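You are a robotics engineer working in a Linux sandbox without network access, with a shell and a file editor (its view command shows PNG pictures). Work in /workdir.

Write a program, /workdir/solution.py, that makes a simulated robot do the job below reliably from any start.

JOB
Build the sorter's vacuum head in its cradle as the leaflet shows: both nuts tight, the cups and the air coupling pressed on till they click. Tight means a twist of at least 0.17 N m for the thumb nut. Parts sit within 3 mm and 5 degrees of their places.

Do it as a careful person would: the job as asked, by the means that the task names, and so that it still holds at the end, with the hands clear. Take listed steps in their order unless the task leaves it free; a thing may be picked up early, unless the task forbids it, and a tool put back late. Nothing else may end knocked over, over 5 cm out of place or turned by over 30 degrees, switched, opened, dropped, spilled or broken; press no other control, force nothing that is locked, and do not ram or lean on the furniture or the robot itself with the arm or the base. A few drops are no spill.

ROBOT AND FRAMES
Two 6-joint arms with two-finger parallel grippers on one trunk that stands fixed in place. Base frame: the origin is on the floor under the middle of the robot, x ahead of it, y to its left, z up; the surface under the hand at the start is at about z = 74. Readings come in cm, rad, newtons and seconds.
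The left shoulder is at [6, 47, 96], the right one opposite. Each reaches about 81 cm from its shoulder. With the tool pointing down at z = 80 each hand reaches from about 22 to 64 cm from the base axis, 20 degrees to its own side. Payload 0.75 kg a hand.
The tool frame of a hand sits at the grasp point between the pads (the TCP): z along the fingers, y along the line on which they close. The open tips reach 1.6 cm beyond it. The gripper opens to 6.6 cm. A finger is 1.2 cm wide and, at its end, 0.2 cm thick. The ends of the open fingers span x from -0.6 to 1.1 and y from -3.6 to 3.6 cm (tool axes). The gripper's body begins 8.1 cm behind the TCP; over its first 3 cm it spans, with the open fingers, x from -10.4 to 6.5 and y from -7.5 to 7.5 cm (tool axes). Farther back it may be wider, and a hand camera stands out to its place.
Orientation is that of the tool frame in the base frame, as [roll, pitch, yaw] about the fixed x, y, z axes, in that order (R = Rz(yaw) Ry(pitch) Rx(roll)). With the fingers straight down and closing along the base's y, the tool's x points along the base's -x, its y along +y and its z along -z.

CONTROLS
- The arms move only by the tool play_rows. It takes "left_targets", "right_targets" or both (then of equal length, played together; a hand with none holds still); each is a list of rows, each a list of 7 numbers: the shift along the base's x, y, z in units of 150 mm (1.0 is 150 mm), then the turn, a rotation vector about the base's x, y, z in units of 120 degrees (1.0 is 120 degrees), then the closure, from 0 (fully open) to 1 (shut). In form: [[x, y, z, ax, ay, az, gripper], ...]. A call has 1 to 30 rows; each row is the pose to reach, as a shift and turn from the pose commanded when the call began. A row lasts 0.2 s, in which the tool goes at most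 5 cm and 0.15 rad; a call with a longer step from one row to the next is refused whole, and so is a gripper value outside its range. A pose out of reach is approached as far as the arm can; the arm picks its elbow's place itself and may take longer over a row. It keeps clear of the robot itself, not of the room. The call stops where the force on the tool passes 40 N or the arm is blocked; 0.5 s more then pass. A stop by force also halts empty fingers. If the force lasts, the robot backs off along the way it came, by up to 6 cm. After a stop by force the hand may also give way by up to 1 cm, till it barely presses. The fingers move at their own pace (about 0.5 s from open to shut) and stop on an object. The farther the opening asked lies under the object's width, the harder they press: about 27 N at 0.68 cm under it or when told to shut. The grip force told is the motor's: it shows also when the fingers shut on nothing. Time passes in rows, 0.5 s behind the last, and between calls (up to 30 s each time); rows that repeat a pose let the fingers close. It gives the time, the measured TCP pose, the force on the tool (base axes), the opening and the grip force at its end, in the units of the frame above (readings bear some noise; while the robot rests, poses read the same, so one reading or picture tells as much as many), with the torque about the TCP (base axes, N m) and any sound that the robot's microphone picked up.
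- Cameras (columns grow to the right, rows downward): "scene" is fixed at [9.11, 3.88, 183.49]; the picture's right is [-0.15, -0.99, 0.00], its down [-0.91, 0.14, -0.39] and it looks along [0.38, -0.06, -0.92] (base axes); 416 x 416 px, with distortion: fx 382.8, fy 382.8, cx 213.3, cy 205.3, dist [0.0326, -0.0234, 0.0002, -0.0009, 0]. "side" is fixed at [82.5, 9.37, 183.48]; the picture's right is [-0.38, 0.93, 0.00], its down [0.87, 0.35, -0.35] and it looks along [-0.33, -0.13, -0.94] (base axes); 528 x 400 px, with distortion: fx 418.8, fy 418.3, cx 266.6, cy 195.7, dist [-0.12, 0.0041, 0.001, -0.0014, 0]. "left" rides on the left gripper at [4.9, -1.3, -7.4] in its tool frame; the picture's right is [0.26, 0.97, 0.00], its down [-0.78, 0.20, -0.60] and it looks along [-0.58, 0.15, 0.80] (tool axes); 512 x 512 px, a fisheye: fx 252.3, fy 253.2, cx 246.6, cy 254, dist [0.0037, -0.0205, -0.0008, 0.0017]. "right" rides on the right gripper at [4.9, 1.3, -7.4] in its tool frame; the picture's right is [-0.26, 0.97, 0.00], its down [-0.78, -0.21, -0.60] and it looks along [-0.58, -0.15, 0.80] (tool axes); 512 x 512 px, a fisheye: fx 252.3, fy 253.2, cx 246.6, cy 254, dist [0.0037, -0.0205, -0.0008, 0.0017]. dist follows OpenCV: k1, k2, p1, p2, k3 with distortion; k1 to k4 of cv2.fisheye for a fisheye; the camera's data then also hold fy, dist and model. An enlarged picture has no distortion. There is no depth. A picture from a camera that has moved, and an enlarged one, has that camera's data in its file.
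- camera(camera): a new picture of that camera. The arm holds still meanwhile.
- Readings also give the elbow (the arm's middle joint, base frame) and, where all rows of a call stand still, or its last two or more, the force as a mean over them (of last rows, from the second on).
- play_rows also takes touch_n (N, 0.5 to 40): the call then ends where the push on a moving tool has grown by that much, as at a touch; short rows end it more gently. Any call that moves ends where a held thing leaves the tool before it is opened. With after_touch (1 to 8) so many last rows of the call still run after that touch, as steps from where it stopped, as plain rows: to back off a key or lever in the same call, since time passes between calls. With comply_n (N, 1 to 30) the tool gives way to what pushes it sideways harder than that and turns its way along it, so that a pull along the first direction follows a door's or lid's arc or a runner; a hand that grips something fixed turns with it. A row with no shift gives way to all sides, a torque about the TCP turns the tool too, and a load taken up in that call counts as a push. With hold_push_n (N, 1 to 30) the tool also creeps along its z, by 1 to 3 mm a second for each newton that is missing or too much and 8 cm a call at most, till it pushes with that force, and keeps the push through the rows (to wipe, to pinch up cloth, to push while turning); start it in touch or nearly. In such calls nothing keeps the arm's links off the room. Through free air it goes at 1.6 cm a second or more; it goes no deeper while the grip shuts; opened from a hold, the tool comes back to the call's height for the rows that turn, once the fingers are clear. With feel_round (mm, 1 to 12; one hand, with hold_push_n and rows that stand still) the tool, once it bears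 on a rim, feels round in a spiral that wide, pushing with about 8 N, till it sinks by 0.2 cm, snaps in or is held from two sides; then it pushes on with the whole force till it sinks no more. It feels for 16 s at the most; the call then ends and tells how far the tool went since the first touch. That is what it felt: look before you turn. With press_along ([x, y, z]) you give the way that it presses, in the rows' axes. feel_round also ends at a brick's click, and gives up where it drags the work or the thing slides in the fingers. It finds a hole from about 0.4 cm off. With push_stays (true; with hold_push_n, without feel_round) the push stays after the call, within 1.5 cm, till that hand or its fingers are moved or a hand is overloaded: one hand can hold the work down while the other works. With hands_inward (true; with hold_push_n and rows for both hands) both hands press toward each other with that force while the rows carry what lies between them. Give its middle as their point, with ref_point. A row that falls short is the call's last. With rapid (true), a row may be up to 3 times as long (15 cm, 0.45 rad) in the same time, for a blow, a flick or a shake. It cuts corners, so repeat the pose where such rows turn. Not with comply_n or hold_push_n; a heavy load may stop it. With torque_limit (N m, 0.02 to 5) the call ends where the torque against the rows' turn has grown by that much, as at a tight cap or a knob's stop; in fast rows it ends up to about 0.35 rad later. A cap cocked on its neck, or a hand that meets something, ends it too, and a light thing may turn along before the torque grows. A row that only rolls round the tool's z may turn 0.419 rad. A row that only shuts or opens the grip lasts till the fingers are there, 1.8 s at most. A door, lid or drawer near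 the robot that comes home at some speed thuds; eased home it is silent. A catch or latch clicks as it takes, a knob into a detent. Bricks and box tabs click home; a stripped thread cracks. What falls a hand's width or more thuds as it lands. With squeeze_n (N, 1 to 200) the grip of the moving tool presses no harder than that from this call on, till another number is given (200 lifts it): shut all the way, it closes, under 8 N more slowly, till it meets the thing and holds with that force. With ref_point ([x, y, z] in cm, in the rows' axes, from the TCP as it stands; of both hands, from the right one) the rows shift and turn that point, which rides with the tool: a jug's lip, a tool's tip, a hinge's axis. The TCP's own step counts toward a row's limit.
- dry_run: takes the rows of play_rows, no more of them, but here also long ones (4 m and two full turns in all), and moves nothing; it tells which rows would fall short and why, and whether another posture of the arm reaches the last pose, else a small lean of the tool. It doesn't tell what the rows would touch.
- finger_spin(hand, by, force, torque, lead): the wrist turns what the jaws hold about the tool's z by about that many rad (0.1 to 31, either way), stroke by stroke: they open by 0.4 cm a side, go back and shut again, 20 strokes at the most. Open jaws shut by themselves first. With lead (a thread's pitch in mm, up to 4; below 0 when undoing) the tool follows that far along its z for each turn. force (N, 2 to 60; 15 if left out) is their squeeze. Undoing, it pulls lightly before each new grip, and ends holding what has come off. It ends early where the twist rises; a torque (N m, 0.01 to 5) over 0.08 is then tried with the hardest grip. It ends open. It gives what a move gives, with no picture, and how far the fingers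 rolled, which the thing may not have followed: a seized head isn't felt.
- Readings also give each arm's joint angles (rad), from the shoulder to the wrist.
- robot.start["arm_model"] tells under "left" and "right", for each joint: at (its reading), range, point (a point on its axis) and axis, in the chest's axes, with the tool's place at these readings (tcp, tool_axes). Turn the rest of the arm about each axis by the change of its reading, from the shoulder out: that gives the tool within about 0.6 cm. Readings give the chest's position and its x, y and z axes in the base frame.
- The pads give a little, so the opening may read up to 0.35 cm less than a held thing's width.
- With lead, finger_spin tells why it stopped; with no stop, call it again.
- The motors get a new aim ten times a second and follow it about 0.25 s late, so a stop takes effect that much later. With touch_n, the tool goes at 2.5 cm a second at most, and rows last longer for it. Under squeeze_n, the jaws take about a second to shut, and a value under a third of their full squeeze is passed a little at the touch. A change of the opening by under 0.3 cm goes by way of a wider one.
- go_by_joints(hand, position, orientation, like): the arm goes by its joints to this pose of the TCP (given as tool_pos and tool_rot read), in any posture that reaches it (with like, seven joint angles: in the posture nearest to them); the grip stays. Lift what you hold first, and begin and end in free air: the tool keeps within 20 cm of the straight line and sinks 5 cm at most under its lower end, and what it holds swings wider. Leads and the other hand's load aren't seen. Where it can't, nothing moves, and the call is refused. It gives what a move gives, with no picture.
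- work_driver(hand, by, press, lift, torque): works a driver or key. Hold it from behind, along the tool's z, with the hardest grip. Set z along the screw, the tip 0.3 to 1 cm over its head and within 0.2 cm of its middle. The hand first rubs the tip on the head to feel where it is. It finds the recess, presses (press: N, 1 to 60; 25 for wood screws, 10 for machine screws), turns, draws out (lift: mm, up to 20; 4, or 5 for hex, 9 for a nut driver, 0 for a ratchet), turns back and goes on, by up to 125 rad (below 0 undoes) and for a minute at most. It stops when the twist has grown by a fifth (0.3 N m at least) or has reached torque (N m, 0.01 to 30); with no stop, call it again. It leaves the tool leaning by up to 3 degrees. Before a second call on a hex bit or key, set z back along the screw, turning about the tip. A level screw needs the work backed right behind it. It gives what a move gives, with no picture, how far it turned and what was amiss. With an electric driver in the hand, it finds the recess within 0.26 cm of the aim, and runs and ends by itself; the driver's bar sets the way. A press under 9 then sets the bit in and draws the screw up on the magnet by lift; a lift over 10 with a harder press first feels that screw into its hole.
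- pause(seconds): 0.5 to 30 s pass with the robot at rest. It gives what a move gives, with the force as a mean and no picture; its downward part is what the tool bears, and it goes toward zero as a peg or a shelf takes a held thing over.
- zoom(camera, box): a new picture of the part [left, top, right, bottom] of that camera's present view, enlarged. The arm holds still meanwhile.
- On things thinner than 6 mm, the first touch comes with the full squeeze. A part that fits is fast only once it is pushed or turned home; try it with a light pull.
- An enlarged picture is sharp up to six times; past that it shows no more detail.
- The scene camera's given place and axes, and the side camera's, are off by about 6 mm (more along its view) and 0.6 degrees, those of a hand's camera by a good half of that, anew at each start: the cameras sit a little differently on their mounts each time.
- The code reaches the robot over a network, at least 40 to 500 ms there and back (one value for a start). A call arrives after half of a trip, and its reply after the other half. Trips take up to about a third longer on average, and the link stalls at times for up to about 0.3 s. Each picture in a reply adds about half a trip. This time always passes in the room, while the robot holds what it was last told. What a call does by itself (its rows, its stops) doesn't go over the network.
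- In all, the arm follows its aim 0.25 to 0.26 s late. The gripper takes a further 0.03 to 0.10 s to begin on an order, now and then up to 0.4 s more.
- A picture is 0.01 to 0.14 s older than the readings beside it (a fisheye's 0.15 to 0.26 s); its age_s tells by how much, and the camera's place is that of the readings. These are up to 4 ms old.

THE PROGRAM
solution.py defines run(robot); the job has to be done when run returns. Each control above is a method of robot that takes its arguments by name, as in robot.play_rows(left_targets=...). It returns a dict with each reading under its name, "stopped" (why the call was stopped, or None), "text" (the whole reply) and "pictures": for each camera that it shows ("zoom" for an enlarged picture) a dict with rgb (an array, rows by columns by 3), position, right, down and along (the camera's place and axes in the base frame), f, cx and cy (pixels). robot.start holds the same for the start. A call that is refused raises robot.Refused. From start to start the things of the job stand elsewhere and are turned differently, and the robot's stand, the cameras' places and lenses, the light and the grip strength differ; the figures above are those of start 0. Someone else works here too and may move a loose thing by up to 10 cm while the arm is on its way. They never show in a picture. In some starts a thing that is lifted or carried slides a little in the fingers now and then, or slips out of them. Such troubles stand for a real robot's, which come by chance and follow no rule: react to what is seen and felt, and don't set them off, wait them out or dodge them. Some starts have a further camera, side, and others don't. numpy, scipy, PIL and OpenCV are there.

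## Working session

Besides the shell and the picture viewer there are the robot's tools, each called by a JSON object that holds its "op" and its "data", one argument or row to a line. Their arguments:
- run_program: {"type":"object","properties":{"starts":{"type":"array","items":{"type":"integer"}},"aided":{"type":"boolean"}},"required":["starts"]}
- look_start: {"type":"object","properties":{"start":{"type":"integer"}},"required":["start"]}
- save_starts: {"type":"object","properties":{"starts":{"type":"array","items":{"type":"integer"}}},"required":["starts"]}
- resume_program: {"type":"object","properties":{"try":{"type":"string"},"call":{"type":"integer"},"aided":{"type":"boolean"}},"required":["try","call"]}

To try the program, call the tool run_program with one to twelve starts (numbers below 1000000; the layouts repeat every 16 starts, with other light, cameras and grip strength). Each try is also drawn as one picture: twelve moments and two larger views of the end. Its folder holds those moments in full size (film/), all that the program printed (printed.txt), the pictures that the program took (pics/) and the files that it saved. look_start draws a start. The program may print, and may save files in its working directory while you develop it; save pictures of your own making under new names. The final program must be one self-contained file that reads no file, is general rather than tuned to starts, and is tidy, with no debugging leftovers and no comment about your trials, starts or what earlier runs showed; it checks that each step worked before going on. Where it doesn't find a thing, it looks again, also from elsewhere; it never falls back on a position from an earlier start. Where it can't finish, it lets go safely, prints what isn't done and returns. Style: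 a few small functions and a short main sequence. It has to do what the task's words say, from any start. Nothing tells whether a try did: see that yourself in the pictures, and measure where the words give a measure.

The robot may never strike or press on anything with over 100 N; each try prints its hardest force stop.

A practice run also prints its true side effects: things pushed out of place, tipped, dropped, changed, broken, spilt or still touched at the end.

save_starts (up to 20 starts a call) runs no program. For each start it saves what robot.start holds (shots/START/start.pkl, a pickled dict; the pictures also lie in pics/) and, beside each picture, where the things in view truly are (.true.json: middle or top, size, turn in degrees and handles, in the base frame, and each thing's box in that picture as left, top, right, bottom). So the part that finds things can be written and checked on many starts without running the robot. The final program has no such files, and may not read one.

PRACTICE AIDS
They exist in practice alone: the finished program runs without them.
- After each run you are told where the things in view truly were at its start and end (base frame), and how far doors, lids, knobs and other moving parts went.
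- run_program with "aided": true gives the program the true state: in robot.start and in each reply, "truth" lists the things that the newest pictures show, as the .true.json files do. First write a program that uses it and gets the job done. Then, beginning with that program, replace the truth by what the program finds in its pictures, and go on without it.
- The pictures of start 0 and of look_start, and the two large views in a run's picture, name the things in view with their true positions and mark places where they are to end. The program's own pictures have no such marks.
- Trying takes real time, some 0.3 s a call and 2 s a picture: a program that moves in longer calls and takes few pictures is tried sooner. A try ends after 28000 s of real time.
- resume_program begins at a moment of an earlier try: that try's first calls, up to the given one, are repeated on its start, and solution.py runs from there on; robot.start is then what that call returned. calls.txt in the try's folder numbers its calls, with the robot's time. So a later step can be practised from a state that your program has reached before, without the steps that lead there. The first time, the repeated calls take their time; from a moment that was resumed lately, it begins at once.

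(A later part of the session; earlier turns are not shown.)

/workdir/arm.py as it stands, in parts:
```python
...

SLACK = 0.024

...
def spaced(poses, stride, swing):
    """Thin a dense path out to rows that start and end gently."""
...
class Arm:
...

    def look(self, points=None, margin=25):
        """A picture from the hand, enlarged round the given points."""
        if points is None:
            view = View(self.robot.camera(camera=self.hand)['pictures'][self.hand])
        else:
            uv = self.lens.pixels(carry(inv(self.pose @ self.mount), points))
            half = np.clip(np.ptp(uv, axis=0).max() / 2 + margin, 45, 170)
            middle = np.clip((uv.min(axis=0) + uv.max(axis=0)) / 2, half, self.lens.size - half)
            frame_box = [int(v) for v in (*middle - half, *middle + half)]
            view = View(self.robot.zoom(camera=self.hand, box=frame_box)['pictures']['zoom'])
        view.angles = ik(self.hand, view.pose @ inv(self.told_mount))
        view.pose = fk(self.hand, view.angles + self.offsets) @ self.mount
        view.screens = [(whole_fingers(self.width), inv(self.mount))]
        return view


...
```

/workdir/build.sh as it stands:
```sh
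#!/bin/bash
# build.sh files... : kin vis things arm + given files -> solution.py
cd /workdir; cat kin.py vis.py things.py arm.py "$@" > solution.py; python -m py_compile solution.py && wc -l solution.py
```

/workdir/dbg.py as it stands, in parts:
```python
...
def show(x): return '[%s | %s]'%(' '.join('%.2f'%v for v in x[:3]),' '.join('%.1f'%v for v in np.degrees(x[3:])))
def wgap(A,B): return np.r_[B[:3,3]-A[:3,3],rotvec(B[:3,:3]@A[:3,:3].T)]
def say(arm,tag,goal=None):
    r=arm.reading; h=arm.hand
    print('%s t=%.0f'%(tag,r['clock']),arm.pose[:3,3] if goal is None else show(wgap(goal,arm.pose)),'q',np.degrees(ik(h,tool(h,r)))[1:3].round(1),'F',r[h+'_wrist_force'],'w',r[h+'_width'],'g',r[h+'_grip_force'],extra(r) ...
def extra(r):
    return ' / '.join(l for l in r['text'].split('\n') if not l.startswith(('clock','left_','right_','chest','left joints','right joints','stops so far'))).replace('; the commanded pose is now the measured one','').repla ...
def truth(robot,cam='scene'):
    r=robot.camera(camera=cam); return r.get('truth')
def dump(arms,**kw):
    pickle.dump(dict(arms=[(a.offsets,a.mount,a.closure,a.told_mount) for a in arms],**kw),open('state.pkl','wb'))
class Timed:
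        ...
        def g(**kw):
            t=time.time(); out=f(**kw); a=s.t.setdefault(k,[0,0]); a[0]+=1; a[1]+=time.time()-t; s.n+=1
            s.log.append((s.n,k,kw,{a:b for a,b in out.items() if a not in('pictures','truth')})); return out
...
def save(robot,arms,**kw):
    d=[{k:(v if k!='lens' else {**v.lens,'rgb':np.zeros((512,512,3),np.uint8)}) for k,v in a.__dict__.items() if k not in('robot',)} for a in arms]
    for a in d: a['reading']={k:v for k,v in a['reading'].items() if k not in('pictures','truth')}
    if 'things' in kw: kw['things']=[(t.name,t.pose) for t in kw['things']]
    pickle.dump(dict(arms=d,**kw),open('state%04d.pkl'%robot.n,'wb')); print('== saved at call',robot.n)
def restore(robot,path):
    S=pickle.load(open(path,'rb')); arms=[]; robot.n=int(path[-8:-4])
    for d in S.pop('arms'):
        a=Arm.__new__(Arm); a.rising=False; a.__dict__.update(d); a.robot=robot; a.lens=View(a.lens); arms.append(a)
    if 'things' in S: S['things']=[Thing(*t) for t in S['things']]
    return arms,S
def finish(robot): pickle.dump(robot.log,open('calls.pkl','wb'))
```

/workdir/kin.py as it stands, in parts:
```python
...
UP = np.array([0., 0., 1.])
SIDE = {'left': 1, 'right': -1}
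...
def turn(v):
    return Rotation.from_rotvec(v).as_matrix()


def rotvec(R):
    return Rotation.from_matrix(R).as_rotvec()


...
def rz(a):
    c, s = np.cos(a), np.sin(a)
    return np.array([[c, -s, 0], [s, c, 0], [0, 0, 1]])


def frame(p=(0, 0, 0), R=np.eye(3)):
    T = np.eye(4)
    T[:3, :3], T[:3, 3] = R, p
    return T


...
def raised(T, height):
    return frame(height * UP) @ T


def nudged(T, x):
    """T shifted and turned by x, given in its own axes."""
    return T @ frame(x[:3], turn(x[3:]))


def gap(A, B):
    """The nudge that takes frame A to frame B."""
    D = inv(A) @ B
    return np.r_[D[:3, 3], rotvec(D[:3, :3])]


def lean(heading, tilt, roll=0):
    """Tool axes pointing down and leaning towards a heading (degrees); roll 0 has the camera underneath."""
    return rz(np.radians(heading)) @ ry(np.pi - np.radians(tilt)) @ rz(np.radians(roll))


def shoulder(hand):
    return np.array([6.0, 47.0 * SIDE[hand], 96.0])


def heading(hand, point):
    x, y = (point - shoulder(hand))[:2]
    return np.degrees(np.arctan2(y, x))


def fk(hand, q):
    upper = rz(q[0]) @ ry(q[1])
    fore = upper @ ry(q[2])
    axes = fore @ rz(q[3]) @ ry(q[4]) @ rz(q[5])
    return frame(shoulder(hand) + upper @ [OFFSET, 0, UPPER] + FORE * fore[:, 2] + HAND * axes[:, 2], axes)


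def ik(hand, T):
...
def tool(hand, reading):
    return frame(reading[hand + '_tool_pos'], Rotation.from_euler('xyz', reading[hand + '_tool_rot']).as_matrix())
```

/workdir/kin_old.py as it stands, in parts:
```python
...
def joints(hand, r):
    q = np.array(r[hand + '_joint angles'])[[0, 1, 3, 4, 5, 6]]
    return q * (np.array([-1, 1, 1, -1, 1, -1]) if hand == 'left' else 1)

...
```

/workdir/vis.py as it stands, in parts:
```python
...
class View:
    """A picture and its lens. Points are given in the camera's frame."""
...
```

```bash
cd /workdir && cat > k1.py <<'E'
from dev import *
def load(r,hi): return [c for c in pickle.load(open(f'runs/{r}_start0/calls.pkl','rb')) if c[0]<=hi]
L=load('011',133)+load('012',221)+load('013',243)+load('014',262)
def jac(h,q):
    T=fk(h,q); return np.column_stack([np.r_[(fk(h,q+d)[:3,3]-T[:3,3])/100,rotvec(fk(h,q+d)[:3,:3]@T[:3,:3].T)]*1e5 for d in np.eye(6)*1e-5])
for h in ('right','left'):
    cmd=None; last=None
    for n,k,kw,out in L:
        if k!='play_rows' or h+'_targets' not in kw: continue
        M=tool(h,out)
        if 'now the measured' in out['text']: cmd=M
        elif 'hold_push_n' in kw or 'out of reach' in out['text']: cmd=None
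        elif cmd is not None:
            r=np.array(kw[h+'_targets'][-1]); cmd=frame(cmd[:3,3]+15*r[:3],turn(r[3:6]*np.radians(120))@cmd[:3,:3])
        q=ik(h,M)
        if cmd is not None:
            tau=jac(h,q).T@np.r_[out[h+'_wrist_force'],out[h+'_moment']]
            print(h[0],n,'q',np.degrees(q[1:3]).round(),'dq',(1000*(q-last)).round().astype(int),'e',(1000*(q-ik(h,cmd))).round().astype(int),'tau',tau.round(2),'w',out[h+'_width'])
        last=q
E
python k1.py | cut -c1-190
```

```text
r 95 q [66. 40.] dq [ -1  48 -33   7 -24  -9] e [0 0 0 0 0 0] tau [-0.29 -1.34  0.33 -0.17  0.57 -0.08] w 1.66
r 98 q [66. 40.] dq [ 0  1 -3  0  4 -2] e [ 0  1 -3  0  4 -2] tau [-0.2  -0.2   0.6  -0.17  0.47 -0.11] w 1.66
r 99 q [66. 40.] dq [ 0  0 -1  9  1 -7] e [ 0  1 -3  9  5 -9] tau [ 0.55  0.23  0.22  0.02  0.11 -0.05] w 2.56
r 100 q [61. 40.] dq [  2 -78  -1 -33 113  40] e [ -2  40 -24   0  11   1] tau [0.25 2.75 1.34 0.07 0.18 0.02] w 2.56
r 101 q [37. 77.] dq [-211 -421  641 -512  -57  793] e [  5  -7  -6 -20  15  20] tau [ 0.    0.11  2.07  0.16  1.25 -0.05] w 2.35
r 102 q [41. 77.] dq [-10  65  -2  35 -21 -36] e [  7 -16  -4 -23  16  16] tau [ 0.23 -0.62  0.57  0.04  0.6  -0.03] w 2.35
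r 104 q [45. 77.] dq [ -1  61  -2 -43 -44  57] e [  9 -20  -2 -25  20  18] tau [-0.61 -0.77  0.04 -0.02  0.36  0.06] w 2.35
r 105 q [46. 77.] dq [ -5  28   0  -3 -26   7] e [  6 -20  -3  -4  21  -2] tau [-0.23 -0.68  0.44  0.04  0.53  0.04] w 2.35
r 106 q [47. 77.] dq [  0  12   1 -44 -11  51] e [  3 -19  -4 -13  21  12] tau [-0.12 -0.96 -0.43 -0.02  0.1   0.04] w 2.35
r 107 q [47. 77.] dq [  3   3   2   1 -11  -7] e [  4 -21  -3 -16  15  14] tau [ 0.02 -1.18 -0.74 -0.14 -0.07 -0.04] w 2.35
r 108 q [47. 77.] dq [  1   3   3 -12   1  12] e [  6 -21   1 -31  11  27] tau [-0.08 -0.62 -0.57  0.02 -0.24  0.07] w 2.35
r 109 q [47. 77.] dq [ 0  0  3 -3 -2  3] e [  6 -21   4 -34   9  29] tau [ 0.22 -2.42 -2.05 -0.15 -0.58  0.06] w 0.66
r 110 q [47. 76.] dq [  -1  -10  -24  127   81 -128] e [  6  64  -8 -12  -5  17] tau [ 1.    7.7  -1.98  0.16 -3.36  0.05] w 0.69
r 111 q [47. 75.] dq [-1  1 -6 12  6 -7] e [0 0 0 0 0 0] tau [ 0.22  1.59  0.63  0.12  0.06 -0.02] w 0.68
r 112 q [62. 33.] dq [ 283  272 -745  462  316 -770] e [ -5  18 -36   8  21  -9] tau [-0.23  0.9   2.12 -0.08  1.91 -0.01] w 0.68
r 113 q [62. 36.] dq [  2  -1  65   0 -62   1] e [ -8  18 -24  16  13 -17] tau [-0.14 -0.18 -0.97 -0.02 -0.88  0.01] w 0.68
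r 114 q [62. 38.] dq [  3   1  21  -5 -26   1] e [ -8  10  -8  20   4 -24] tau [-0.09  0.51  0.91 -0.    0.77 -0.  ] w 0.68
r 117 q [63. 36.] dq [  1  14 -22 -13   5  15] e [ -7   1  -1  13   0 -16] tau [-0.16  0.81  2.42 -0.01  2.09 -0.  ] w 0.68
r 118 q [63. 36.] dq [ 0  5 -1  6  1 -3] e [ -7  -5   6  12  -3 -10] tau [-0.43  1.32  2.6  -0.13  2.06 -0.04] w 0.68
r 119 q [64. 35.] dq [  0  13 -21   0   8  -8] e [ -7   3  -8  12   1 -12] tau [-0.84  1.36  2.61 -0.17  2.09  0.03] w 0.68
r 120 q [66. 35.] dq [ -6  28  -7  22 -39 -18] e [0 0 0 0 0 0] tau [ 0.78 -1.59 -1.37  0.09 -0.8  -0.03] w 0.68
r 123 q [66. 35.] dq [ 0 -1  1  0  0  0] e [ 0 -1  1  0  0  0] tau [ 0.14 -1.07 -1.19 -0.03 -0.84 -0.03] w 0.68
r 124 q [66. 34.] dq [ 0  1 -9  0  9  0] e [-1  0 -8  0  9  0] tau [-0.06 -0.88 -1.01 -0.05 -0.6  -0.04] w 1.57
r 125 q [62. 34.] dq [  1 -60   1 -14 102  12] e [-6 17 18  8 -9 -9] tau [-0.55  2.2   0.85 -0.06 -0.19  0.07] w 1.57
r 126 q [43. 59.] dq [-375 -328  425 -172  169  476] e [  7  -4 -24  -9  33   2] tau [ 0.09  0.96  2.63  0.2   2.01 -0.  ] w 2.37
r 127 q [46. 61.] dq [-13  52  35  17 -57 -11] e [ 12 -17 -14 -19  18  11] tau [-0.08 -1.4  -0.61 -0.12  0.12 -0.03] w 2.37
r 129 q [49. 62.] dq [ -9  55  19  10 -46  -1] e [ 10 -23   9 -15  11  11] tau [-0.08  0.01  1.46  0.01  1.12 -0.01] w 2.37
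r 130 q [51. 62.] dq [  0  21   0  -6 -27   3] e [  7 -29  19 -12   9   6] tau [-0.27 -0.43  0.67  0.01  0.79  0.04] w 2.37
r 131 q [52. 61.] dq [ 0 20 -8 -1 -7  2] e [  5 -26  19  -8  16   0] tau [-1.    0.56  2.3  -0.13  1.82  0.02] w 2.37
r 132 q [52. 61.] dq [ 2  1  0 -6 -6 11] e [  7 -25  18 -14  10  11] tau [-0.43 -0.31  1.29  0.    1.32  0.02] w 0.66
r 133 q [49. 59.] dq [  1 -44 -39  15  97 -24] e [  8  11   6 -13   5  10] tau [ 0.18  1.76 -0.01  0.02 -0.81 -0.03] w 0.66
r 136 q [59. 30.] dq [ 285  171 -514  157  281 -453] e [  0   4 -35  -1  34   4] tau [-0.04  2.05  2.88 -0.02  2.54 -0.03] w 0.66
r 137 q [59. 33.] dq [ 10  -4  68 -13 -59  -1] e [ -3  -9 -12   4  12  -4] tau [-0.23 -1.38 -1.2  -0.01 -0.62 -0.  ] w 0.66
r 138 q [60. 34.] dq [  5  18  15 -12 -19  14] e [  0 -10 -14  -4  14   2] tau [ 0.01 -0.3   0.34  0.04  0.6  -0.01] w 0.66
r 139 q [60. 35.] dq [  0   7   5   8 -12  -9] e [  4  -6 -25  -4  22   0] tau [-0.46 -1.67 -1.21 -0.19 -0.43 -0.02] w 0.66
r 140 q [60. 37.] dq [ -5  -2  35   3 -31   0] e [  2  -8 -10  -1  12  -2] tau [ 0.07 -1.92 -1.71 -0.04 -0.86 -0.03] w 0.66
r 142 q [60. 39.] dq [  2  -5  37 -12 -40   0] e [ -5  21 -13   9  14 -14] tau [ 0.17 -0.2  -2.81  0.07 -2.96  0.01] w 0.66
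r 186 q [67. 31.] dq [ -6  28  10  -5 -54  12] e [0 0 0 0 0 0] tau [ 0.21 -4.34 -3.85 -0.37 -2.2  -0.02] w 0.68
r 187 q [67. 31.] dq [-1  1  4  2 -4 -2] e [-1  1  4  2 -4 -2] tau [ 0.67 -0.66 -1.51 -0.02 -1.46 -0.03] w 1.57
r 188 q [68. 18.] dq [   1   13 -237   24  235  -55] e [ -1  16 -23  -2   8   5] tau [ 0.24  0.88  0.89  0.09  0.74 -0.05] w 1.57
r 189 q [-11. 101.] dq [ -787 -1375  1448   240   245  -528] e [ 13  15 -55   3  32  21] tau [ 0.04  0.2  -1.48 -0.06 -1.26 -0.01] w 1.57
r 190 q [-14. 107.] dq [-169  -56  106   43  -11 -124] e [  7  10 -42  11  23  14] tau [-0.02 -0.36 -2.01  0.02 -1.19  0.02] w 1.57
l 209 q [63. 43.] dq [  2  66  -9 -24 -50  51] e [0 0 0 0 0 0] tau [-0.25 -1.61 -0.61 -0.22  0.17 -0.02] w 2.92
l 211 q [62. 44.] dq [  0 -11  22  -4 -13   3] e [ 0 22  1 -5 -2  5] tau [ 1.38  0.8  -2.02  0.01 -2.68 -0.01] w 2.92
l 212 q [62. 45.] dq [ 1 -5 10 -1 -4  4] e [  1  15  12 -11  -9  14] tau [ 1.54  0.49 -2.29  0.08 -2.75  0.05] w 2.92
l 213 q [62. 44.] dq [-1  1 -4  5  3 -5] e [  1 -13  16 -11 -11  16] tau [ 0.37 -1.32 -1.28 -0.17 -0.53  0.05] w 2.94
l 214 q [62. 44.] dq [  1   5 -10  -1   9  -4] e [  2 -15  15 -12  -6  16] tau [-1.44 -0.27  1.58 -0.05  1.91  0.02] w 2.94
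l 215 q [62. 44.] dq [-1  1 -3  3  1 -4] e [  2 -16  10 -11   0  12] tau [ 0.13 -3.11 -1.46 -0.4   0.15  0.02] w 2.92
l 216 q [62. 44.] dq [-1 -1  2  1 -4  1] e [  1 -17   8  -8   3  10] tau [-0.37 -2.76 -0.81 -0.41  0.76  0.04] w 2.92
l 217 q [62. 44.] dq [ 1 -1  6 -7 -9 11] e [  1 -20  12 -13  -4  18] tau [ 1.19 -5.97 -4.06 -0.7  -0.98  0.13] w 2.94
l 219 q [62. 44.] dq [ 3  1 -2 -2 -2 -7] e [  4 -19  11 -15  -6  11] tau [-0.3  -3.31 -1.07 -0.55  0.64 -0.04] w 3.85
l 220 q [59. 43.] dq [ -5 -67 -16  43  88 -62] e [  3  23  16  -7 -18  12] tau [ 0.38  1.41  0.16  0.18 -0.71  0.01] w 3.84
l 222 q [25. 78.] dq [-190 -577  609  551  126 1087] e [ 15   9 -41 -37  50  27] tau [-0.13  0.51  2.14 -0.11  1.33 -0.03] w 4.14
l 223 q [51. 56.] dq [ -39  445 -391  108 -100   50] e [  9  10 -40 -35  57  41] tau [ 0.21  1.05  2.7  -0.03  2.07 -0.01] w 4.14
l 224 q [51. 55.] dq [  1   8 -16  -2  -4  -2] e [  7  12 -46 -32  51  46] tau [0.6  1.24 2.9  0.2  2.05 0.  ] w 4.14
l 226 q [53. 57.] dq [  8  29  33  -2 -65  -9] e [ 10  -4 -31 -35  40  48] tau [-0.45 -1.39 -1.17 -0.08 -0.35  0.01] w 4.14
l 227 q [55. 56.] dq [ 0 31 -6  1 -5 -8] e [ 12  -4 -28 -37  45  44] tau [ 0.05 -0.8   0.16 -0.02  0.58  0.01] w 4.14
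l 228 q [56. 56.] dq [ -2  12  -2   3 -11   2] e [ 12  -3 -30 -38  52  43] tau [ 0.57  0.    1.11  0.07  1.12 -0.04] w 4.14
l 229 q [56. 56.] dq [ 0 15 -9  1 -3 -1] e [ 12   7 -41 -38  62  42] tau [ 0.64  0.57  2.25  0.09  1.85 -0.05] w 4.14
l 230 q [56. 56.] dq [  1   0   0  -1 -12   7] e [ 13   7 -41 -39  50  49] tau [ 0.06 -2.27 -1.23 -0.01 -0.15 -0.01] w 2.35
l 231 q [52. 56.] dq [ -4 -85  -1   5  97  -5] e [ 10  39 -38 -28  50  32] tau [-0.14  1.99  0.53 -0.07 -0.52 -0.03] w 2.35
l 232 q [64. 18.] dq [ 133  219 -656 -163  368  791] e [   8  121 -251  -19  171   12] tau [0.25 0.07 0.88 0.01 1.39 0.01] w 2.35
l 233 q [63. 24.] dq [-13 -15  95  33 -58 -10] e [   9  144 -241  -27  167   21] tau [ 0.47 -0.64 -2.28  0.03 -2.91 -0.  ] w 2.35
l 234 q [60. 32.] dq [  0 -51 143   7 -97  -4] e [   8  109 -174  -28  136   21] tau [-0.23 -1.56 -3.56 -0.23 -3.54 -0.  ] w 2.35
l 235 q [60. 34.] dq [  0  -6  30   5 -29   0] e [   7   70 -148  -22  120   17] tau [-0.37 -1.58 -1.69 -0.15 -1.07  0.01] w 2.35
l 236 q [60. 33.] dq [ 0  4 -1 -1  0  5] e [   7   58 -132  -17  116   17] tau [-0.22  1.42  2.77  0.05  2.57 -0.01] w 2.35
l 237 q [61. 32.] dq [ -1  16 -26  -5   7  -1] e [   6   62 -141  -17  117   16] tau [-0.3   1.54  2.97  0.06  2.76 -0.  ] w 2.35
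l 239 q [64. 28.] dq [  1  44 -72  -1  54   1] e [   5   79 -175  -22  137   18] tau [ 0.03  1.52  2.73  0.05  2.68 -0.02] w 2.35
l 240 q [64. 28.] dq [ 0 -1 -2  8 -6 -4] e [   4  104 -196  -20  148   19] tau [ 0.61  1.94  2.06  0.21  1.5  -0.01] w 2.35
l 241 q [64. 29.] dq [  1   2  29  -2 -20   0] e [   5  107 -186  -20  139   19] tau [-0.03 -1.92 -3.19  0.01 -2.97 -0.01] w 2.35
```

```bash
cd /workdir && cat > x8.py <<'E'
def run(robot):
    robot=Timed(robot); rng=np.random.default_rng(int(abs(robot.start['right_tool_pos'][1])*100))
    data=[]
    try:
      for h in ('right','left'):
        st={'cmd':None,'r':robot.start}
        def goj(T):
            r=robot.go_by_joints(hand=h,position=T[:3,3].tolist(),orientation=Rotation.from_matrix(T[:3,:3]).as_euler('xyz').tolist(),like=st['r'][h+'_joint angles'])
            st['cmd']=T; st['r']=r; q=ik(h,tool(h,r)); print('goj t=%.1f'%r['clock'],'e',(1000*(q-ik(h,T))).round(),show(wgap(T,tool(h,r))),extra(r)); data.append((h,'goj',ik(h,T),q,r[h+'_wrist_force'],r[h+'_moment']))
        def goq(q,n=None):
            q0=ik(h,st['cmd']); path=spaced([fk(h,x) for x in np.linspace(q0,q,150)],2.5,.115); C=st['cmd']
            for i in range(0,len(path),25):
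                rows=[[*(P[:3,3]-C[:3,3])/15,*rotvec(P[:3,:3]@C[:3,:3].T)/np.radians(120),0.] for P in path[i:i+25]]
                r=robot.play_rows(**{h+'_targets':np.array(rows).tolist()}); C=path[i:i+25][-1]
            st['cmd']=C; last=ik(h,tool(h,st['r'])); st['r']=r; qm=ik(h,tool(h,r))
            print('q',np.degrees(qm[1:5]).round(),'dcmd',(1000*(q-q0)).round(),'dq',(1000*(qm-last)).round(),'e',(1000*(qm-q)).round(),extra(r)); data.append((h,'row',q,qm,r[h+'_wrist_force'],r[h+'_moment']))
        s=SIDE[h]
        goj(frame((38,s*32,98),lean(-s*20,10)))
        for at,tilt,roll in (((40,30,92),0,0),((53,14,92),14,0),((50,8,90),30,0),((45,25,90),25,160),((58,36,88),5,0)):
            at=np.array(at)*[1,s,1]; q=ik(h,frame(at,lean(heading(h,at),tilt,roll))); goq(q)
            for d in ((1,1,1,1,1,1),(0,0,0,0,0,0),(.15,)*6,(.15,)*6,(-1,-1,-1,-1,-1,-1),(-.15,)*6,(1,1,-1,-1,1,1),(-1,-1,1,1,-1,-1)):
                q=q+np.array(d)*[.04,.07,.05,.05,.05,.05]; goq(q)
            if tilt==14:
                for a in (1.5,-3,1.5): q=q+[0,0,0,0,0,a]; goq(q)
                goj(st['cmd']); goq(q)
        goq(np.array([0.15*s,-0.25,1.85,0,1.5,0]))
    finally: pickle.dump(data,open('data.pkl','wb'))
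E
./build.sh dbg.py x8.py
```

```text
682 solution.py
```

{"op": "run_program", "data": {
  "starts": [0,5],
  "aided": true
}}

```text
start 0: the program ran to its end; ended at 180 s after 108 calls; force stops 0; side effects: none; picture: runs/015_start0/film.png
truly, at the start (base frame, cm): manifold block middle [41.1, 28.8, 76.4], turned -159.0 degrees; brass stem middle [63.0, -23.0, 77.3], turned -90.0 degrees; brass stem middle [63.0, -27.5, 77.3], turned -90.0 degrees; brass stem middle [63.0, -32.0, 77.3], turned -90.0 degrees; brass stem middle [63.0, -36.5, 77.3], turned -90.0 degrees; keeper plate middle [63.0, 33.0, 75.8], turned -90.0 degrees; suction cup middle [48.9, -31.8, 75.3], turned -180.0 degrees; suction cup middle [42.6, -8.8, 75.3], turned -57.0 degrees; suction cup middle [68.4, -46.1, 75.3], turned 12.0 degrees; suction cup middle [57.4, -23.7, 75.3], turned 107.0 degrees; thumb nut middle [72.1, -34.2, 75.1], turned 6.0 degrees; thumb nut middle [50.8, 10.0, 75.1], turned 170.0 degrees; air coupling middle [43.0, -30.0, 76.1], turned 42.0 degrees
truly, at the end (base frame, cm): manifold block middle [41.1, 28.8, 76.4], turned -159.0 degrees; brass stem middle [63.0, -23.0, 77.3], turned -90.0 degrees; brass stem middle [63.0, -27.5, 77.3], turned -90.0 degrees; brass stem middle [63.0, -32.0, 77.3], turned -90.0 degrees; brass stem middle [63.0, -36.5, 77.3], turned -90.0 degrees; keeper plate middle [63.0, 33.0, 75.8], turned -90.0 degrees; suction cup middle [48.9, -31.8, 75.3], turned -180.0 degrees; suction cup middle [42.6, -8.8, 75.3], turned -57.0 degrees; suction cup middle [68.4, -46.1, 75.3], turned 12.0 degrees; suction cup middle [57.4, -23.7, 75.3], turned 107.0 degrees; thumb nut middle [72.1, -34.2, 75.1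], turned 6.0 degrees; thumb nut middle [50.8, 10.0, 75.1], turned 170.0 degrees; air coupling middle [43.0, -30.0, 76.1], turned 42.0 degrees
0. -50. -50.  50.  50.] dq [ 37.  42. -52. -56.  47.  47.] e [-3. 10.  8. -1.  3.  0.] 
q [35. 80. -0. 39.] dcmd [-40. -70.  50.  50. -50. -50.] dq [-34. -44.  42.  43. -43. -43.] e [ 2. 36.  0. -8. 10.  7.] 
q [ 12. 113.  -0.  32.] dcmd [ 206. -389.  571.   -7. -121. 2785.] dq [ 202. -401.  575.   -1. -128. 2780.] e [-1. 24.  4. -2.  2.  2.] 
q [ 15. 116.   3.  35.] dcmd [40. 70. 50. 50. 50. 50.] dq [39. 53. 44. 47. 42. 50.] e [-2.  7. -2. -5. -5.  2.] 
q [ 15. 116.   3.  35.] dcmd [ 0.  0.  0. -0.  0.  0.] dq [-0.  1.  0.  2.  1.  0.] e [-2.  8. -1. -3. -4.  2.] 
q [ 15. 116.   3.  35.] dcmd [ 6. 11.  7.  7.  8.  7.] dq [ 7. 10.  6.  9.  9.  5.] e [-1.  7. -2. -2. -3.  0.] 
q [ 15. 117.   4.  35.] dcmd [ 6. 11.  7.  8.  8.  7.] dq [ 4.  3. 15.  6.  4.  4.] e [-2. -0.  5. -4. -7. -3.] 
q [ 13. 114.   1.  33.] dcmd [-40. -70. -50. -50. -50. -50.] dq [-39. -46. -42. -42. -32. -47.] e [-1. 24. 13.  4. 11. -0.] 
q [ 12. 114.   1.  32.] dcmd [ -6. -11.  -8.  -8.  -7.  -7.] dq [ -7. -10.  -2.  -6. -17. -16.] e [-2. 24. 19.  6.  1. -9.] 
q [ 15. 112.  -2.  35.] dcmd [ 40.  70. -50. -50.  50.  50.] dq [ 38.  47. -47. -55.  40.  63.] e [-4.  1. 21.  1. -8.  3.] 
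q [ 12. 113.   0.  32.] dcmd [-40. -70.  50.  50. -50. -50.] dq [-37. -45.  31.  48. -40. -58.] e [-1. 26.  2. -2.  2. -5.] 
q [37. 71.  0. 68.] dcmd [  299.   450.  -753.    -7.   627. -2800.] dq [  299.   429.  -737.    -4.   618. -2789.] e [-1.  5. 18.  1. -7.  6.] 
q [41. 73.  2. 71.] dcmd [40. 70. 50. 50. 50. 50.] dq [37. 69. 28. 41. 61. 43.] e [-4.  4. -4. -8.  4. -1.] 
q [41. 73.  3. 72.] dcmd [ 0.  0.  0.  0.  0. -0.] dq [-0.  4.  2.  7.  3. -0.] e [-4.  8. -2. -1.  7. -1.] 
q [42. 73.  3. 72.] dcmd [ 6. 10.  8.  8.  8.  7.] dq [ 3. 11.  6.  7. -0.  2.] e [-7.  8. -3. -1. -1. -7.] 
q [42. 73.  4. 72.] dcmd [ 6. 11.  7.  8.  8.  8.] dq [10. 12.  4.  6. 11.  8.] e [-3. 10. -6. -2.  2. -7.] 
q [40. 72.  1. 69.] dcmd [-40. -70. -50. -50. -50. -50.] dq [-33. -48. -28. -41. -50. -39.] e [ 4. 32. 16.  6.  2.  5.] 
q [39. 71.  1. 69.] dcmd [ -6. -10.  -8.  -8.  -8.  -7.] dq [-10.  -8.  -9.  -8.  -9. -17.] e [ 0. 34. 15.  6.  0. -4.] 
q [41. 69. -2. 71.] dcmd [ 40.  70. -50. -50.  50.  50.] dq [ 38.  40. -44. -55.  45.  51.] e [-2.  4. 21.  1. -5. -3.] 
q [39. 71.  0. 69.] dcmd [-40. -70.  50.  50. -50. -50.] dq [-39. -39.  32.  45. -42. -47.] e [-1. 35.  2. -4.  3. -0.] 
q [-13. 106.   0.  86.] dcmd [ 352. -900.  619.   -7.  301.   -8.] dq [ 348. -914.  615.   -2.  295.   -8.] e [-5. 20. -2.  2. -2. -0.]

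start 5: the program ran to its end; ended at 167 s after 108 calls; force stops 0; side effects: none; picture: runs/015_start5/film.png
truly, at the start (base frame, cm): manifold block middle [41.5, 30.0, 76.4], turned 61.0 degrees; brass stem middle [63.0, -23.0, 77.3], turned -90.0 degrees; brass stem middle [63.0, -27.5, 77.3], turned -90.0 degrees; brass stem middle [63.0, -32.0, 77.3], turned -90.0 degrees; brass stem middle [63.0, -36.5, 77.3], turned -90.0 degrees; keeper plate middle [63.0, 33.0, 75.8], turned -90.0 degrees; suction cup middle [48.1, -19.4, 75.3], turned -18.0 degrees; suction cup middle [41.7, -45.2, 75.3], turned -107.0 degrees; suction cup middle [40.8, -10.7, 75.3], turned 96.0 degrees; suction cup middle [49.7, -33.8, 75.3], turned -75.0 degrees; thumb nut middle [46.1, -40.0, 75.1], turned -41.0 degrees; thumb nut middle [46.1, -13.1, 75.1], turned 159.0 degrees; air coupling middle [55.4, -43.4, 76.1], turned 148.0 degrees
truly, at the end (base frame, cm): manifold block middle [41.5, 30.0, 76.4], turned 61.0 degrees; brass stem middle [63.0, -23.0, 77.3], turned -90.0 degrees; brass stem middle [63.0, -27.5, 77.3], turned -90.0 degrees; brass stem middle [63.0, -32.0, 77.3], turned -90.0 degrees; brass stem middle [63.0, -36.5, 77.3], turned -90.0 degrees; keeper plate middle [63.0, 33.0, 75.8], turned -90.0 degrees; suction cup middle [48.1, -19.4, 75.3], turned -18.0 degrees; suction cup middle [41.7, -45.2, 75.3], turned -107.0 degrees; suction cup middle [40.8, -10.7, 75.3], turned 96.0 degrees; suction cup middle [49.7, -33.8, 75.3], turned -75.0 degrees; thumb nut middle [46.1, -40.0, 75.1], turned -41.0 degrees; thumb nut middle [46.1, -13.1, 75.1], turned 159.0 degrees; air coupling middle [55.4, -43.4, 76.1], turned 148.0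 degrees
. -50.  50.  50.] dq [ 37.  36. -39. -51.  37.  41.] e [-3.  2. 24.  7. -9. -8.] 
q [34. 80.  0. 39.] dcmd [-40. -70.  50.  50. -50. -50.] dq [-34. -38.  29.  38. -34. -33.] e [ 3. 34.  3. -5.  7.  9.] 
q [ 12. 113.   0.  32.] dcmd [ 206. -389.  571.   -7. -121. 2785.] dq [ 198. -395.  571.   -1. -130. 2774.] e [-4. 28.  2.  2. -3. -2.] 
q [ 14. 116.   3.  35.] dcmd [40. 70. 50. 50. 50. 50.] dq [41. 46. 45. 43. 52. 54.] e [-3.  3. -3. -5. -1.  3.] 
q [ 14. 116.   3.  35.] dcmd [ 0.  0.  0. -0.  0.  0.] dq [ 1.  0. -0. -1.  2.  1.] e [-3.  4. -3. -6.  0.  4.] 
q [ 15. 116.   3.  35.] dcmd [ 6. 11.  7.  7.  8.  7.] dq [ 5. 11.  9. 15.  9. -1.] e [-4.  4. -1.  1.  1. -5.] 
q [ 16. 116.   4.  36.] dcmd [ 6. 11.  7.  8.  8.  7.] dq [ 9. 13.  6.  4.  5. 13.] e [-1.  7. -3. -3. -1.  1.] 
q [ 13. 114.   1.  33.] dcmd [-40. -70. -50. -50. -50. -50.] dq [-37. -51. -34. -42. -44. -54.] e [ 2. 25. 13.  5.  4. -3.] 
q [ 12. 114.   1.  32.] dcmd [ -6. -11.  -8.  -8.  -7.  -7.] dq [ -4. -11.  -1.  -6. -12.  -2.] e [ 4. 25. 19.  7. -0.  3.] 
q [ 15. 111.  -3.  35.] dcmd [ 40.  70. -50. -50.  50.  50.] dq [ 35.  51. -57. -58.  46.  53.] e [-1.  6. 12. -2. -4.  6.] 
q [ 13. 113.  -0.  33.] dcmd [-40. -70.  50.  50. -50. -50.] dq [-34. -43.  35.  38. -43. -43.] e [  6.  33.  -4. -13.   3.  13.] 
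q [37. 71.  0. 68.] dcmd [  299.   450.  -753.    -7.   627. -2800.] dq [  291.   424.  -733.     6.   620. -2812.] e [-3.  6. 17.  1. -4.  1.] 
q [41. 73.  3. 71.] dcmd [40. 70. 50. 50. 50. 50.] dq [40. 73. 30. 51. 52. 43.] e [-3.  9. -4.  2. -1. -6.] 
q [41. 73.  3. 71.] dcmd [ 0.  0.  0.  0.  0. -0.] dq [ 0.  1. -0.  0.  2. -1.] e [-3.  9. -4.  2.  1. -7.] 
q [42. 73.  3. 71.] dcmd [ 6. 10.  8.  8.  8.  7.] dq [ 9.  9. 13.  1.  4. 15.] e [-0.  7.  1. -4. -3.  1.] 
q [42. 74.  4. 72.] dcmd [ 6. 11.  7.  8.  8.  8.] dq [ 6. 14.  4. 10. 11.  4.] e [-0. 11. -2. -2.  1. -2.] 
q [40. 72.  1. 69.] dcmd [-40. -70. -50. -50. -50. -50.] dq [-37. -45. -37. -47. -50. -43.] e [ 3. 36. 11.  1.  1.  5.] 
q [39. 71.  0. 69.] dcmd [ -6. -10.  -8.  -8.  -8.  -7.] dq [ -5. -11.  -6.  -8.  -6.  -9.] e [ 4. 35. 12.  0.  3.  3.] 
q [41. 69. -2. 71.] dcmd [ 40.  70. -50. -50.  50.  50.] dq [ 32.  37. -44. -42.  43.  38.] e [-4.  3. 18.  8. -4. -9.] 
q [39. 71.  0. 69.] dcmd [-40. -70.  50.  50. -50. -50.] dq [-34. -36.  33.  38. -42. -38.] e [ 3. 37.  1. -4.  4.  3.] 
q [-13. 106.  -0.  86.] dcmd [ 352. -900.  619.   -7.  301.   -8.] dq [ 346. -917.  616.   -4.  298.  -11.] e [-4. 20. -2. -1.  1. -0.]
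```

```bash
cd /workdir && grep goj runs/015_start*/printed.txt | cut -c1-220; sed -n 1,30p runs/015_start0/printed.txt | cut -c1-200
```

```text
runs/015_start0/printed.txt:goj t=1.1 e [ 5. 22. -1. -3.  7. 14.] [-0.11 0.07 -0.76 | -0.7 1.4 -0.5] 
runs/015_start0/printed.txt:goj t=40.5 e [-1. 31.  8. -2.  2. -1.] [-0.29 -0.33 -2.02 | -1.5 1.8 0.0] 
runs/015_start0/printed.txt:goj t=91.3 e [-1. 21.  0. -5.  3.  3.] [-0.08 -0.08 -0.76 | 0.4 1.4 -0.1] 
runs/015_start0/printed.txt:goj t=130.9 e [ 1. 28. 11. -2. -1.  1.] [-0.35 0.25 -1.94 | 1.1 1.9 0.0] 
runs/015_start5/printed.txt:goj t=1.3 e [ 2. 21. -2.  3.  6.  2.] [-0.09 0.11 -0.70 | -0.5 1.4 -0.0] 
runs/015_start5/printed.txt:goj t=37.8 e [ 1. 30.  9.  1.  2. -7.] [-0.39 -0.21 -2.01 | -1.4 1.9 0.4] 
runs/015_start5/printed.txt:goj t=84.8 e [ 1. 21.  1. -1.  3.  3.] [-0.05 0.03 -0.80 | 0.6 1.3 -0.1] 
runs/015_start5/printed.txt:goj t=121.4 e [ 0. 30. 11. -1.  0. -9.] [-0.38 0.26 -2.06 | 1.2 2.0 0.5] 
goj t=1.1 e [ 5. 22. -1. -3.  7. 14.] [-0.11 0.07 -0.76 | -0.7 1.4 -0.5] 
q [ 10. 106.  -0.  65.] dcmd [  16.  257. -118.   19.   35. -106.] dq [  10.  238. -101.   22.   21. -114.] e [-1.  4. 15. -0. -7.  6.] 
q [ 13. 108.   3.  68.] dcmd [40. 70. 50. 50. 50. 50.] dq [40. 64. 38. 48. 55. 41.] e [-1. -2.  3. -3. -2. -3.] 
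q [ 13. 109.   3.  68.] dcmd [ 0.  0.  0. -0.  0.  0.] dq [0. 1. 1. 0. 0. 0.] e [-1. -1.  4. -3. -2. -3.] 
q [ 14. 109.   3.  68.] dcmd [ 6. 11.  8.  7.  8.  8.] dq [ 5. 11.  8.  8.  4.  9.] e [-1. -1.  4. -2. -5. -1.] 
q [ 15. 109.   4.  68.] dcmd [ 6. 10.  7.  8.  8.  8.] dq [ 6. 14.  7.  9.  6.  6.] e [-1.  3.  4. -0. -6. -2.] 
q [ 12. 107.   1.  66.] dcmd [-40. -70. -50. -50. -50. -50.] dq [-38. -51. -38. -43. -38. -50.] e [ 1. 22. 15.  6.  6. -3.] 
q [ 11. 107.   0.  65.] dcmd [ -6. -10.  -7.  -7.  -8.  -7.] dq [ -3.  -7.  -7. -13. -14.  -1.] e [ 4. 25. 16.  1. -1.  4.] 
q [ 14. 104.  -2.  68.] dcmd [ 40.  70. -50. -50.  50.  50.] dq [ 36.  51. -52. -48.  48.  45.] e [-0.  6. 14.  3. -2. -1.] 
q [ 11. 106.   0.  66.] dcmd [-40. -70.  50.  50. -50. -50.] dq [-43. -51.  40.  47. -46. -53.] e [-3. 25.  3.  0.  2. -4.] 
q [38. 62. -0. 67.] dcmd [ 143.  479. -771.   -8.   22.   -8.] dq [ 143.  464. -768.   -8.   25.   -3.] e [-3. 11.  6. -1.  5.  0.] 
q [42. 65.  3. 69.] dcmd [40. 70. 50. 50. 50. 50.] dq [43. 70. 42. 46. 41. 50.] e [ 0. 10. -1. -5. -3. -0.] 
q [42. 65.  3. 70.] dcmd [ 0. -0. -0.  0.  0.  0.] dq [-0.  4.  1.  3.  4. -1.] e [-0. 14. -0. -2.  1. -1.] 
q [43. 65.  3. 70.] dcmd [ 6. 10.  7.  8.  8.  8.] dq [ 7.  5. 16.  8.  4. 12.] e [ 1.  8.  8. -2. -2.  3.] 
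q [43. 66.  3. 70.] dcmd [ 6. 11.  7.  8.  8.  8.] dq [4. 9. 1. 5. 8. 1.] e [-1.  7.  2. -5. -1. -4.] 
q [41. 64.  1. 68.] dcmd [-40. -70. -50. -50. -50. -50.] dq [-36. -43. -31. -42. -48. -47.] e [ 3. 33. 21.  3.  0. -1.] 
q [40. 63.  0. 67.] dcmd [ -6. -10.  -8.  -8.  -8.  -7.] dq [ -5.  -5. -21. -12.  -3.  -0.] e [ 4. 38.  8. -1.  5.  7.] 
q [42. 60. -2. 70.] dcmd [ 40.  70. -50. -50.  50.  50.] dq [ 35.  35. -39. -46.  43.  41.] e [-0.  3. 19.  3. -3. -2.] 
q [40. 62.  0. 67.] dcmd [-40. -70.  50.  50. -50. -50.] dq [-38. -35.  31.  44. -43. -45.] e [ 1. 39.  0. -3.  4.  2.] 
q [40. 63.  0. 67.] dcmd [   0.    0.    0.   -0.   -0. 1500.] dq [  -1.   -4.    7.    2.   -3. 1498.] e [ 1. 34.  7. -0.  1.  0.] 
q [40. 63.  0. 67.] dcmd [    0.     0.     0.    -0.    -0. -3000.] dq [   -3.    -3.     0.     1.    -1. -2994.] e [-3. 31.  7.  1. -0.  6.] 
q [40. 63.  0. 67.] dcmd [   0.    0.    0.   -0.   -0. 1500.] dq [   2.   -0.    2.   -1.   -2. 1486.] e [-1. 31.  9. -1. -2. -8.] 
goj t=40.5 e [-1. 31.  8. -2.  2. -1.] [-0.29 -0.33 -2.02 | -1.5 1.8 0.0] 
q [40. 63.  0. 67.] dcmd [ 0.  0.  0. -0. -0.  0.] dq [-0. -0. -0.  0.  1. -0.] e [-1. 30.  8. -2.  3. -2.] 
q [34. 79. -0. 39.] dcmd [ 107. -108.  306.   -7. -502.   -8.] dq [ 108.  -99.  291.   -6. -494.   -4.] e [-1. 40. -7. -1. 11.  2.] 
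q [36. 83.  3. 41.] dcmd [40. 70. 50. 50. 50. 50.] dq [36. 36. 57. 50. 38. 41.] e [-5.  6. -0. -0. -1. -7.] 
q [36. 83.  3. 41.] dcmd [ 0.  0. -0.  0.  0. -0.] dq [-0.  0.  1.  0.  1. -0.] e [-5.  6.  0. -0.  0. -8.] 
q [37. 83.  4. 42.] dcmd [ 6. 10.  7.  8.  8.  7.] dq [ 6. 11. 11. 12.  7.  4.] e [ -5.   7.   3.   4.  -0. -11.] 
q [38. 84.  4. 42.] dcmd [ 6. 10.  8.  8.  7.  8.] dq [ 8. 14.  7.  4.  2. 12.] e [-3. 10.  3.  1. -6. -6.] 
q [35. 82.  1. 39.] dcmd [-40. -70. -50. -50. -50. -50.] dq [-35. -46. -34. -47. -42. -39.] e [ 2. 34. 19.  4.  2.  5.] 
```

```bash
cd /workdir && cat > k2.py <<'E'
from dev import *
rows=[]
for s in (0,5):
    D=pickle.load(open(f'runs/015_start{s}/data.pkl','rb')); last=None; d=np.zeros(6)
    for h,k,qc,qm,F,M in D:
        if last is not None and last[0]==h:
            dq=qc-last[1]; d=np.where(abs(dq)>.004,np.sign(dq),d)
            if k=='row' and (abs(dq[:5])>.004).any():
                T=fk(h,qm); r=norm((T[:3,3]-shoulder(h))[:2]); rows.append(np.r_[qm-qc,d,r,qm,F[2],s,SIDE[h]])
        last=(h,qc)
R=np.array(rows); r=R[:,12]/60
for j in range(6):
    for name,A in (('const',np.c_[np.ones(len(R)),R[:,6+j]]),('r',np.c_[r,R[:,6+j]*r]),('full',np.c_[np.ones(len(R)),r,R[:,6+j],R[:,6+j]*r])):
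        x=np.linalg.lstsq(A,R[:,j],rcond=None)[0]; print(j,name,(1000*x).round(1),'sd %.1f'%(1000*np.std(R[:,j]-A@x)))
A=np.c_[np.ones(len(R)),R[:,7]]; print(np.linalg.lstsq(A,R[:,19],rcond=None)[0])
E
python k2.py
```

```text
0 const [-0.2 -2. ] sd 2.0
0 r [-0.2 -2.3] sd 2.1
0 full [ 0.2 -0.4 -4.   2.5] sd 1.9
1 const [ 17.8 -13.7] sd 5.4
1 r [ 22.3 -17. ] sd 3.4
1 full [ -2.9  25.8   0.  -17. ] sd 3.3
2 const [ 8.7 -7.2] sd 5.3
2 r [10.5 -8.5] sd 5.6
2 full [ 7.2  1.9 -9.5  2.9] sd 5.3
3 const [-0.3 -2.7] sd 3.1
3 r [-0.4 -3.3] sd 3.1
3 full [ 1.2 -1.8 -1.  -2.1] sd 3.1
4 const [ 0.6 -3.8] sd 4.0
4 r [ 0.8 -4.7] sd 3.9
4 full [-3.8  5.4 -0.2 -4.4] sd 3.9
5 const [-0.1 -2.2] sd 4.1
5 r [-0.1 -2.8] sd 4.0
5 full [-1.6  1.8  1.2 -4.2] sd 4.0
[-0.653  1.797]
```

```bash
cd /workdir && cp arm.py arm_v1.py && python - <<'E'
s=open('arm.py').read()
a=s.index('SLACK = 0.024'); b=s.index('    def look(self')
new='''SAG, FRICTION = np.array([[0, 22, 9, 0, 1, 0], [2, 17, 7, 3, 4, 2]]) / 1000


class Trouble(Exception):
    """A step did not work."""


def reachable(hand, pose, offsets=0.0, spare=0.0):
    """Whether the joints keep clear of their limits and of the wrist's dead point."""
    q = ik(hand, pose) - offsets
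    return q[1] < 1.2 - spare and q[2] > 0.42 and abs(q[3]) < 2.0 and 0.25 < q[4] < 2.1 and abs(q[5]) < 2.9


def spaced(poses, stride, swing):
    """Thin a dense path out to rows that start and end gently."""
    steps = [max(norm(g[:3]) / stride, norm(g[3:]) / swing) for g in map(gap, poses, poses[1:])]
    way = np.r_[0, np.cumsum(steps)]
    count = int(way[-1]) + 2
    pace = np.minimum(np.minimum(np.arange(count) + 1, count - np.arange(count)) / 2, 1)
    return [poses[i] for i in np.minimum(np.searchsorted(way, way[-1] * np.cumsum(pace) / pace.sum() - 1e-9), len(steps))]


def line(start, goal, count=100):
    x = gap(start, goal)
    return [nudged(start, t * x) for t in np.linspace(0, 1, count + 1)]


class Arm:
    """An arm and its camera. Poses are true ones: the readings corrected by the joints' offsets."""

    def __init__(self, robot, hand):
        self.robot, self.hand, self.reading = robot, hand, robot.start
        self.offsets, self.load, self.closure = np.zeros(6), np.zeros(6), 0.0
        self.lens = View(robot.start['pictures'][hand])
        self.mount = self.told_mount = inv(tool(hand, robot.start)) @ self.lens.pose
        self.relax()

    @property
    def angles(self):
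        return ik(self.hand, tool(self.hand, self.reading)) + self.offsets

    @property
    def pose(self):
        return fk(self.hand, self.angles)

    @property
    def width(self):
        return self.reading[self.hand + '_width']

    @property
    def force(self):
        return np.array(self.reading[self.hand + '_wrist_force'])

    def reaches(self, pose, spare=0.0):
        return reachable(self.hand, pose, self.offsets, spare)

    def order(self, pose):
        """The command that brings the soft joints to rest at a pose, allowing for weight and friction."""
        q = ik(self.hand, pose)
        moving = ((q - self.turning) * self.ways > 0) | (np.abs(q - self.turning) > 0.004)
        self.ways[moving], self.turning[moving] = np.sign(q - self.turning)[moving], q[moving]
        reach = norm((pose[:3, 3] - shoulder(self.hand))[:2]) / 60
        lag = (SAG - FRICTION * self.ways) * [1, reach, 1, 1, 1, 1] + self.load
        self.goal, self.command = pose, fk(self.hand, q - self.offsets - lag)
        return self.command

    def relax(self):
        """Command the pose that the arm is in: it stops pressing, and later rows start from a known command."""
        self.ways, self.turning = np.zeros(6), self.angles
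        command = self.order(self.pose)
        self.reading = self.robot.go_by_joints(hand=self.hand, position=command[:3, 3].tolist(), like=self.reading[self.hand + '_joint angles'],
                                               orientation=Rotation.from_matrix(command[:3, :3]).as_euler('xyz').tolist())

    def play(self, poses, **options):
        """Pass through poses, one a row; gives the reply."""
        for first in range(0, len(poses), 25):
            here, commands = self.command, [self.order(pose) for pose in poses[first:first + 25]]
            rows = [[*(c - here)[:3, 3] / 15, *rotvec(c[:3, :3] @ here[:3, :3].T) / np.radians(120), self.closure] for c in commands]
            self.reading = reply = self.robot.play_rows(**{self.hand + '_targets': np.array(rows).tolist()}, **options)
            if reply['stopped'] or 'out of reach' in reply['text'] or 'hold_push_n' in options:
                self.relax()
                break
        return reply

    def slide(self, *goals, stride=2.0, **options):
        """Move along straight lines."""
        path = [pose for a, b in zip((self.goal, *goals), goals) for pose in line(a, b)]
        return self.play(spaced(path, stride, 0.1), **options)

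    def swing(self, *postures):
        """Move by the joints."""
        starts = (ik(self.hand, self.goal), *postures)
        path = [fk(self.hand, q) for a, b in zip(starts, postures) for q in np.linspace(a, b, 200)]
        return self.play(spaced(path, 2.6, 0.1))

    def roll(self, angle, step=0.4, **options):
        """Turn the last joint alone."""
        count = int(abs(angle) / step) + 1
        return self.play([self.goal @ frame(R=rz(angle * (i + 1) / count)) for i in range(count)], **options)

    def travel(self, goal):
        """Go to a pose by way of a raised and drawn-in posture."""
        start, end = ik(self.hand, self.goal), ik(self.hand, goal)
        return self.swing(*(np.r_[q[0], 0.45, 1.45, q[3:]] for q in (start, end)), end)

    def weigh(self):
        """In free air, take what the joints are off by as due to the load."""
        self.load += self.angles - ik(self.hand, self.goal)

    def grip(self, width, **options):
        self.closure = float(np.clip(1 - width / 6.6, 0, 1))
        return self.play([self.goal], **options)

'''
open('arm.py','w').write(s[:a]+new+s[b:])
s=open('dbg.py').read()
s=s.replace("a.rising=False; a.__dict__.update(d); a.robot=robot; a.lens=View(a.lens); arms.append(a)","a.load=np.zeros(6); a.__dict__.update(d); a.robot=robot; a.lens=View(a.lens); arms.append(a)\n        if 'command' not in d: a.relax()")
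open('dbg.py','w').write(s)
E
cat > x7.py <<'E'
def nuts(robot): return [(t['centre'],t['tilt'],t['yaw']) for t in truth(robot,'side') if 'nut' in t['name'] and abs(t['centre'][0]-57)<3]
def twist(arm,r=None): return float(np.array((r or arm.reading)[arm.hand+'_moment'])@arm.pose[:3,2])
def run(robot):
    robot=Timed(robot)
    arms,S=restore(robot,'/workdir/runs/013_start0/state0243.pkl'); left,right=arms; things=S['things']; block=things[1]; part=things[12]
    try:
      at=part.at+1.5*UP
      def pose(r): return frame(at,lean(heading('left',at),9,0)@rz(r))@frame((0,0,-0.9))
      say(left,'relaxed',pose(0)); print(nuts(robot))
      left.grip(3.8); say(left,'open',pose(0))
      left.slide(raised(pose(0),2)); say(left,'up',left.goal)
      left.slide(pose(0)); say(left,'low',left.goal); print(nuts(robot))
      left.roll(-1.3); say(left,'back',left.goal)
      for i in range(14):
        left.grip(0,squeeze_n=10); say(left,'shut',left.goal); t0=twist(left)
        r=left.roll(2.6,0.2,torque_limit=0.2); say(left,'turned',pose(1.3)); print('  twist %.3f %.3f roll %.2f'%(t0,twist(left,r),left.angles[5]),r['stopped'],nuts(robot))
        left.grip(3.6)
        if r['stopped']: left.slide(pose(left.angles[5]))
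        left.roll(-1.3-ik('left',left.goal)[5]); say(left,'back',pose(-1.3))
        if i==3: save(robot,arms,things=things)
      save(robot,arms,things=things)
    finally: finish(robot)
E
./build.sh dbg.py job0.py x7.py
```

```text
739 solution.py
```

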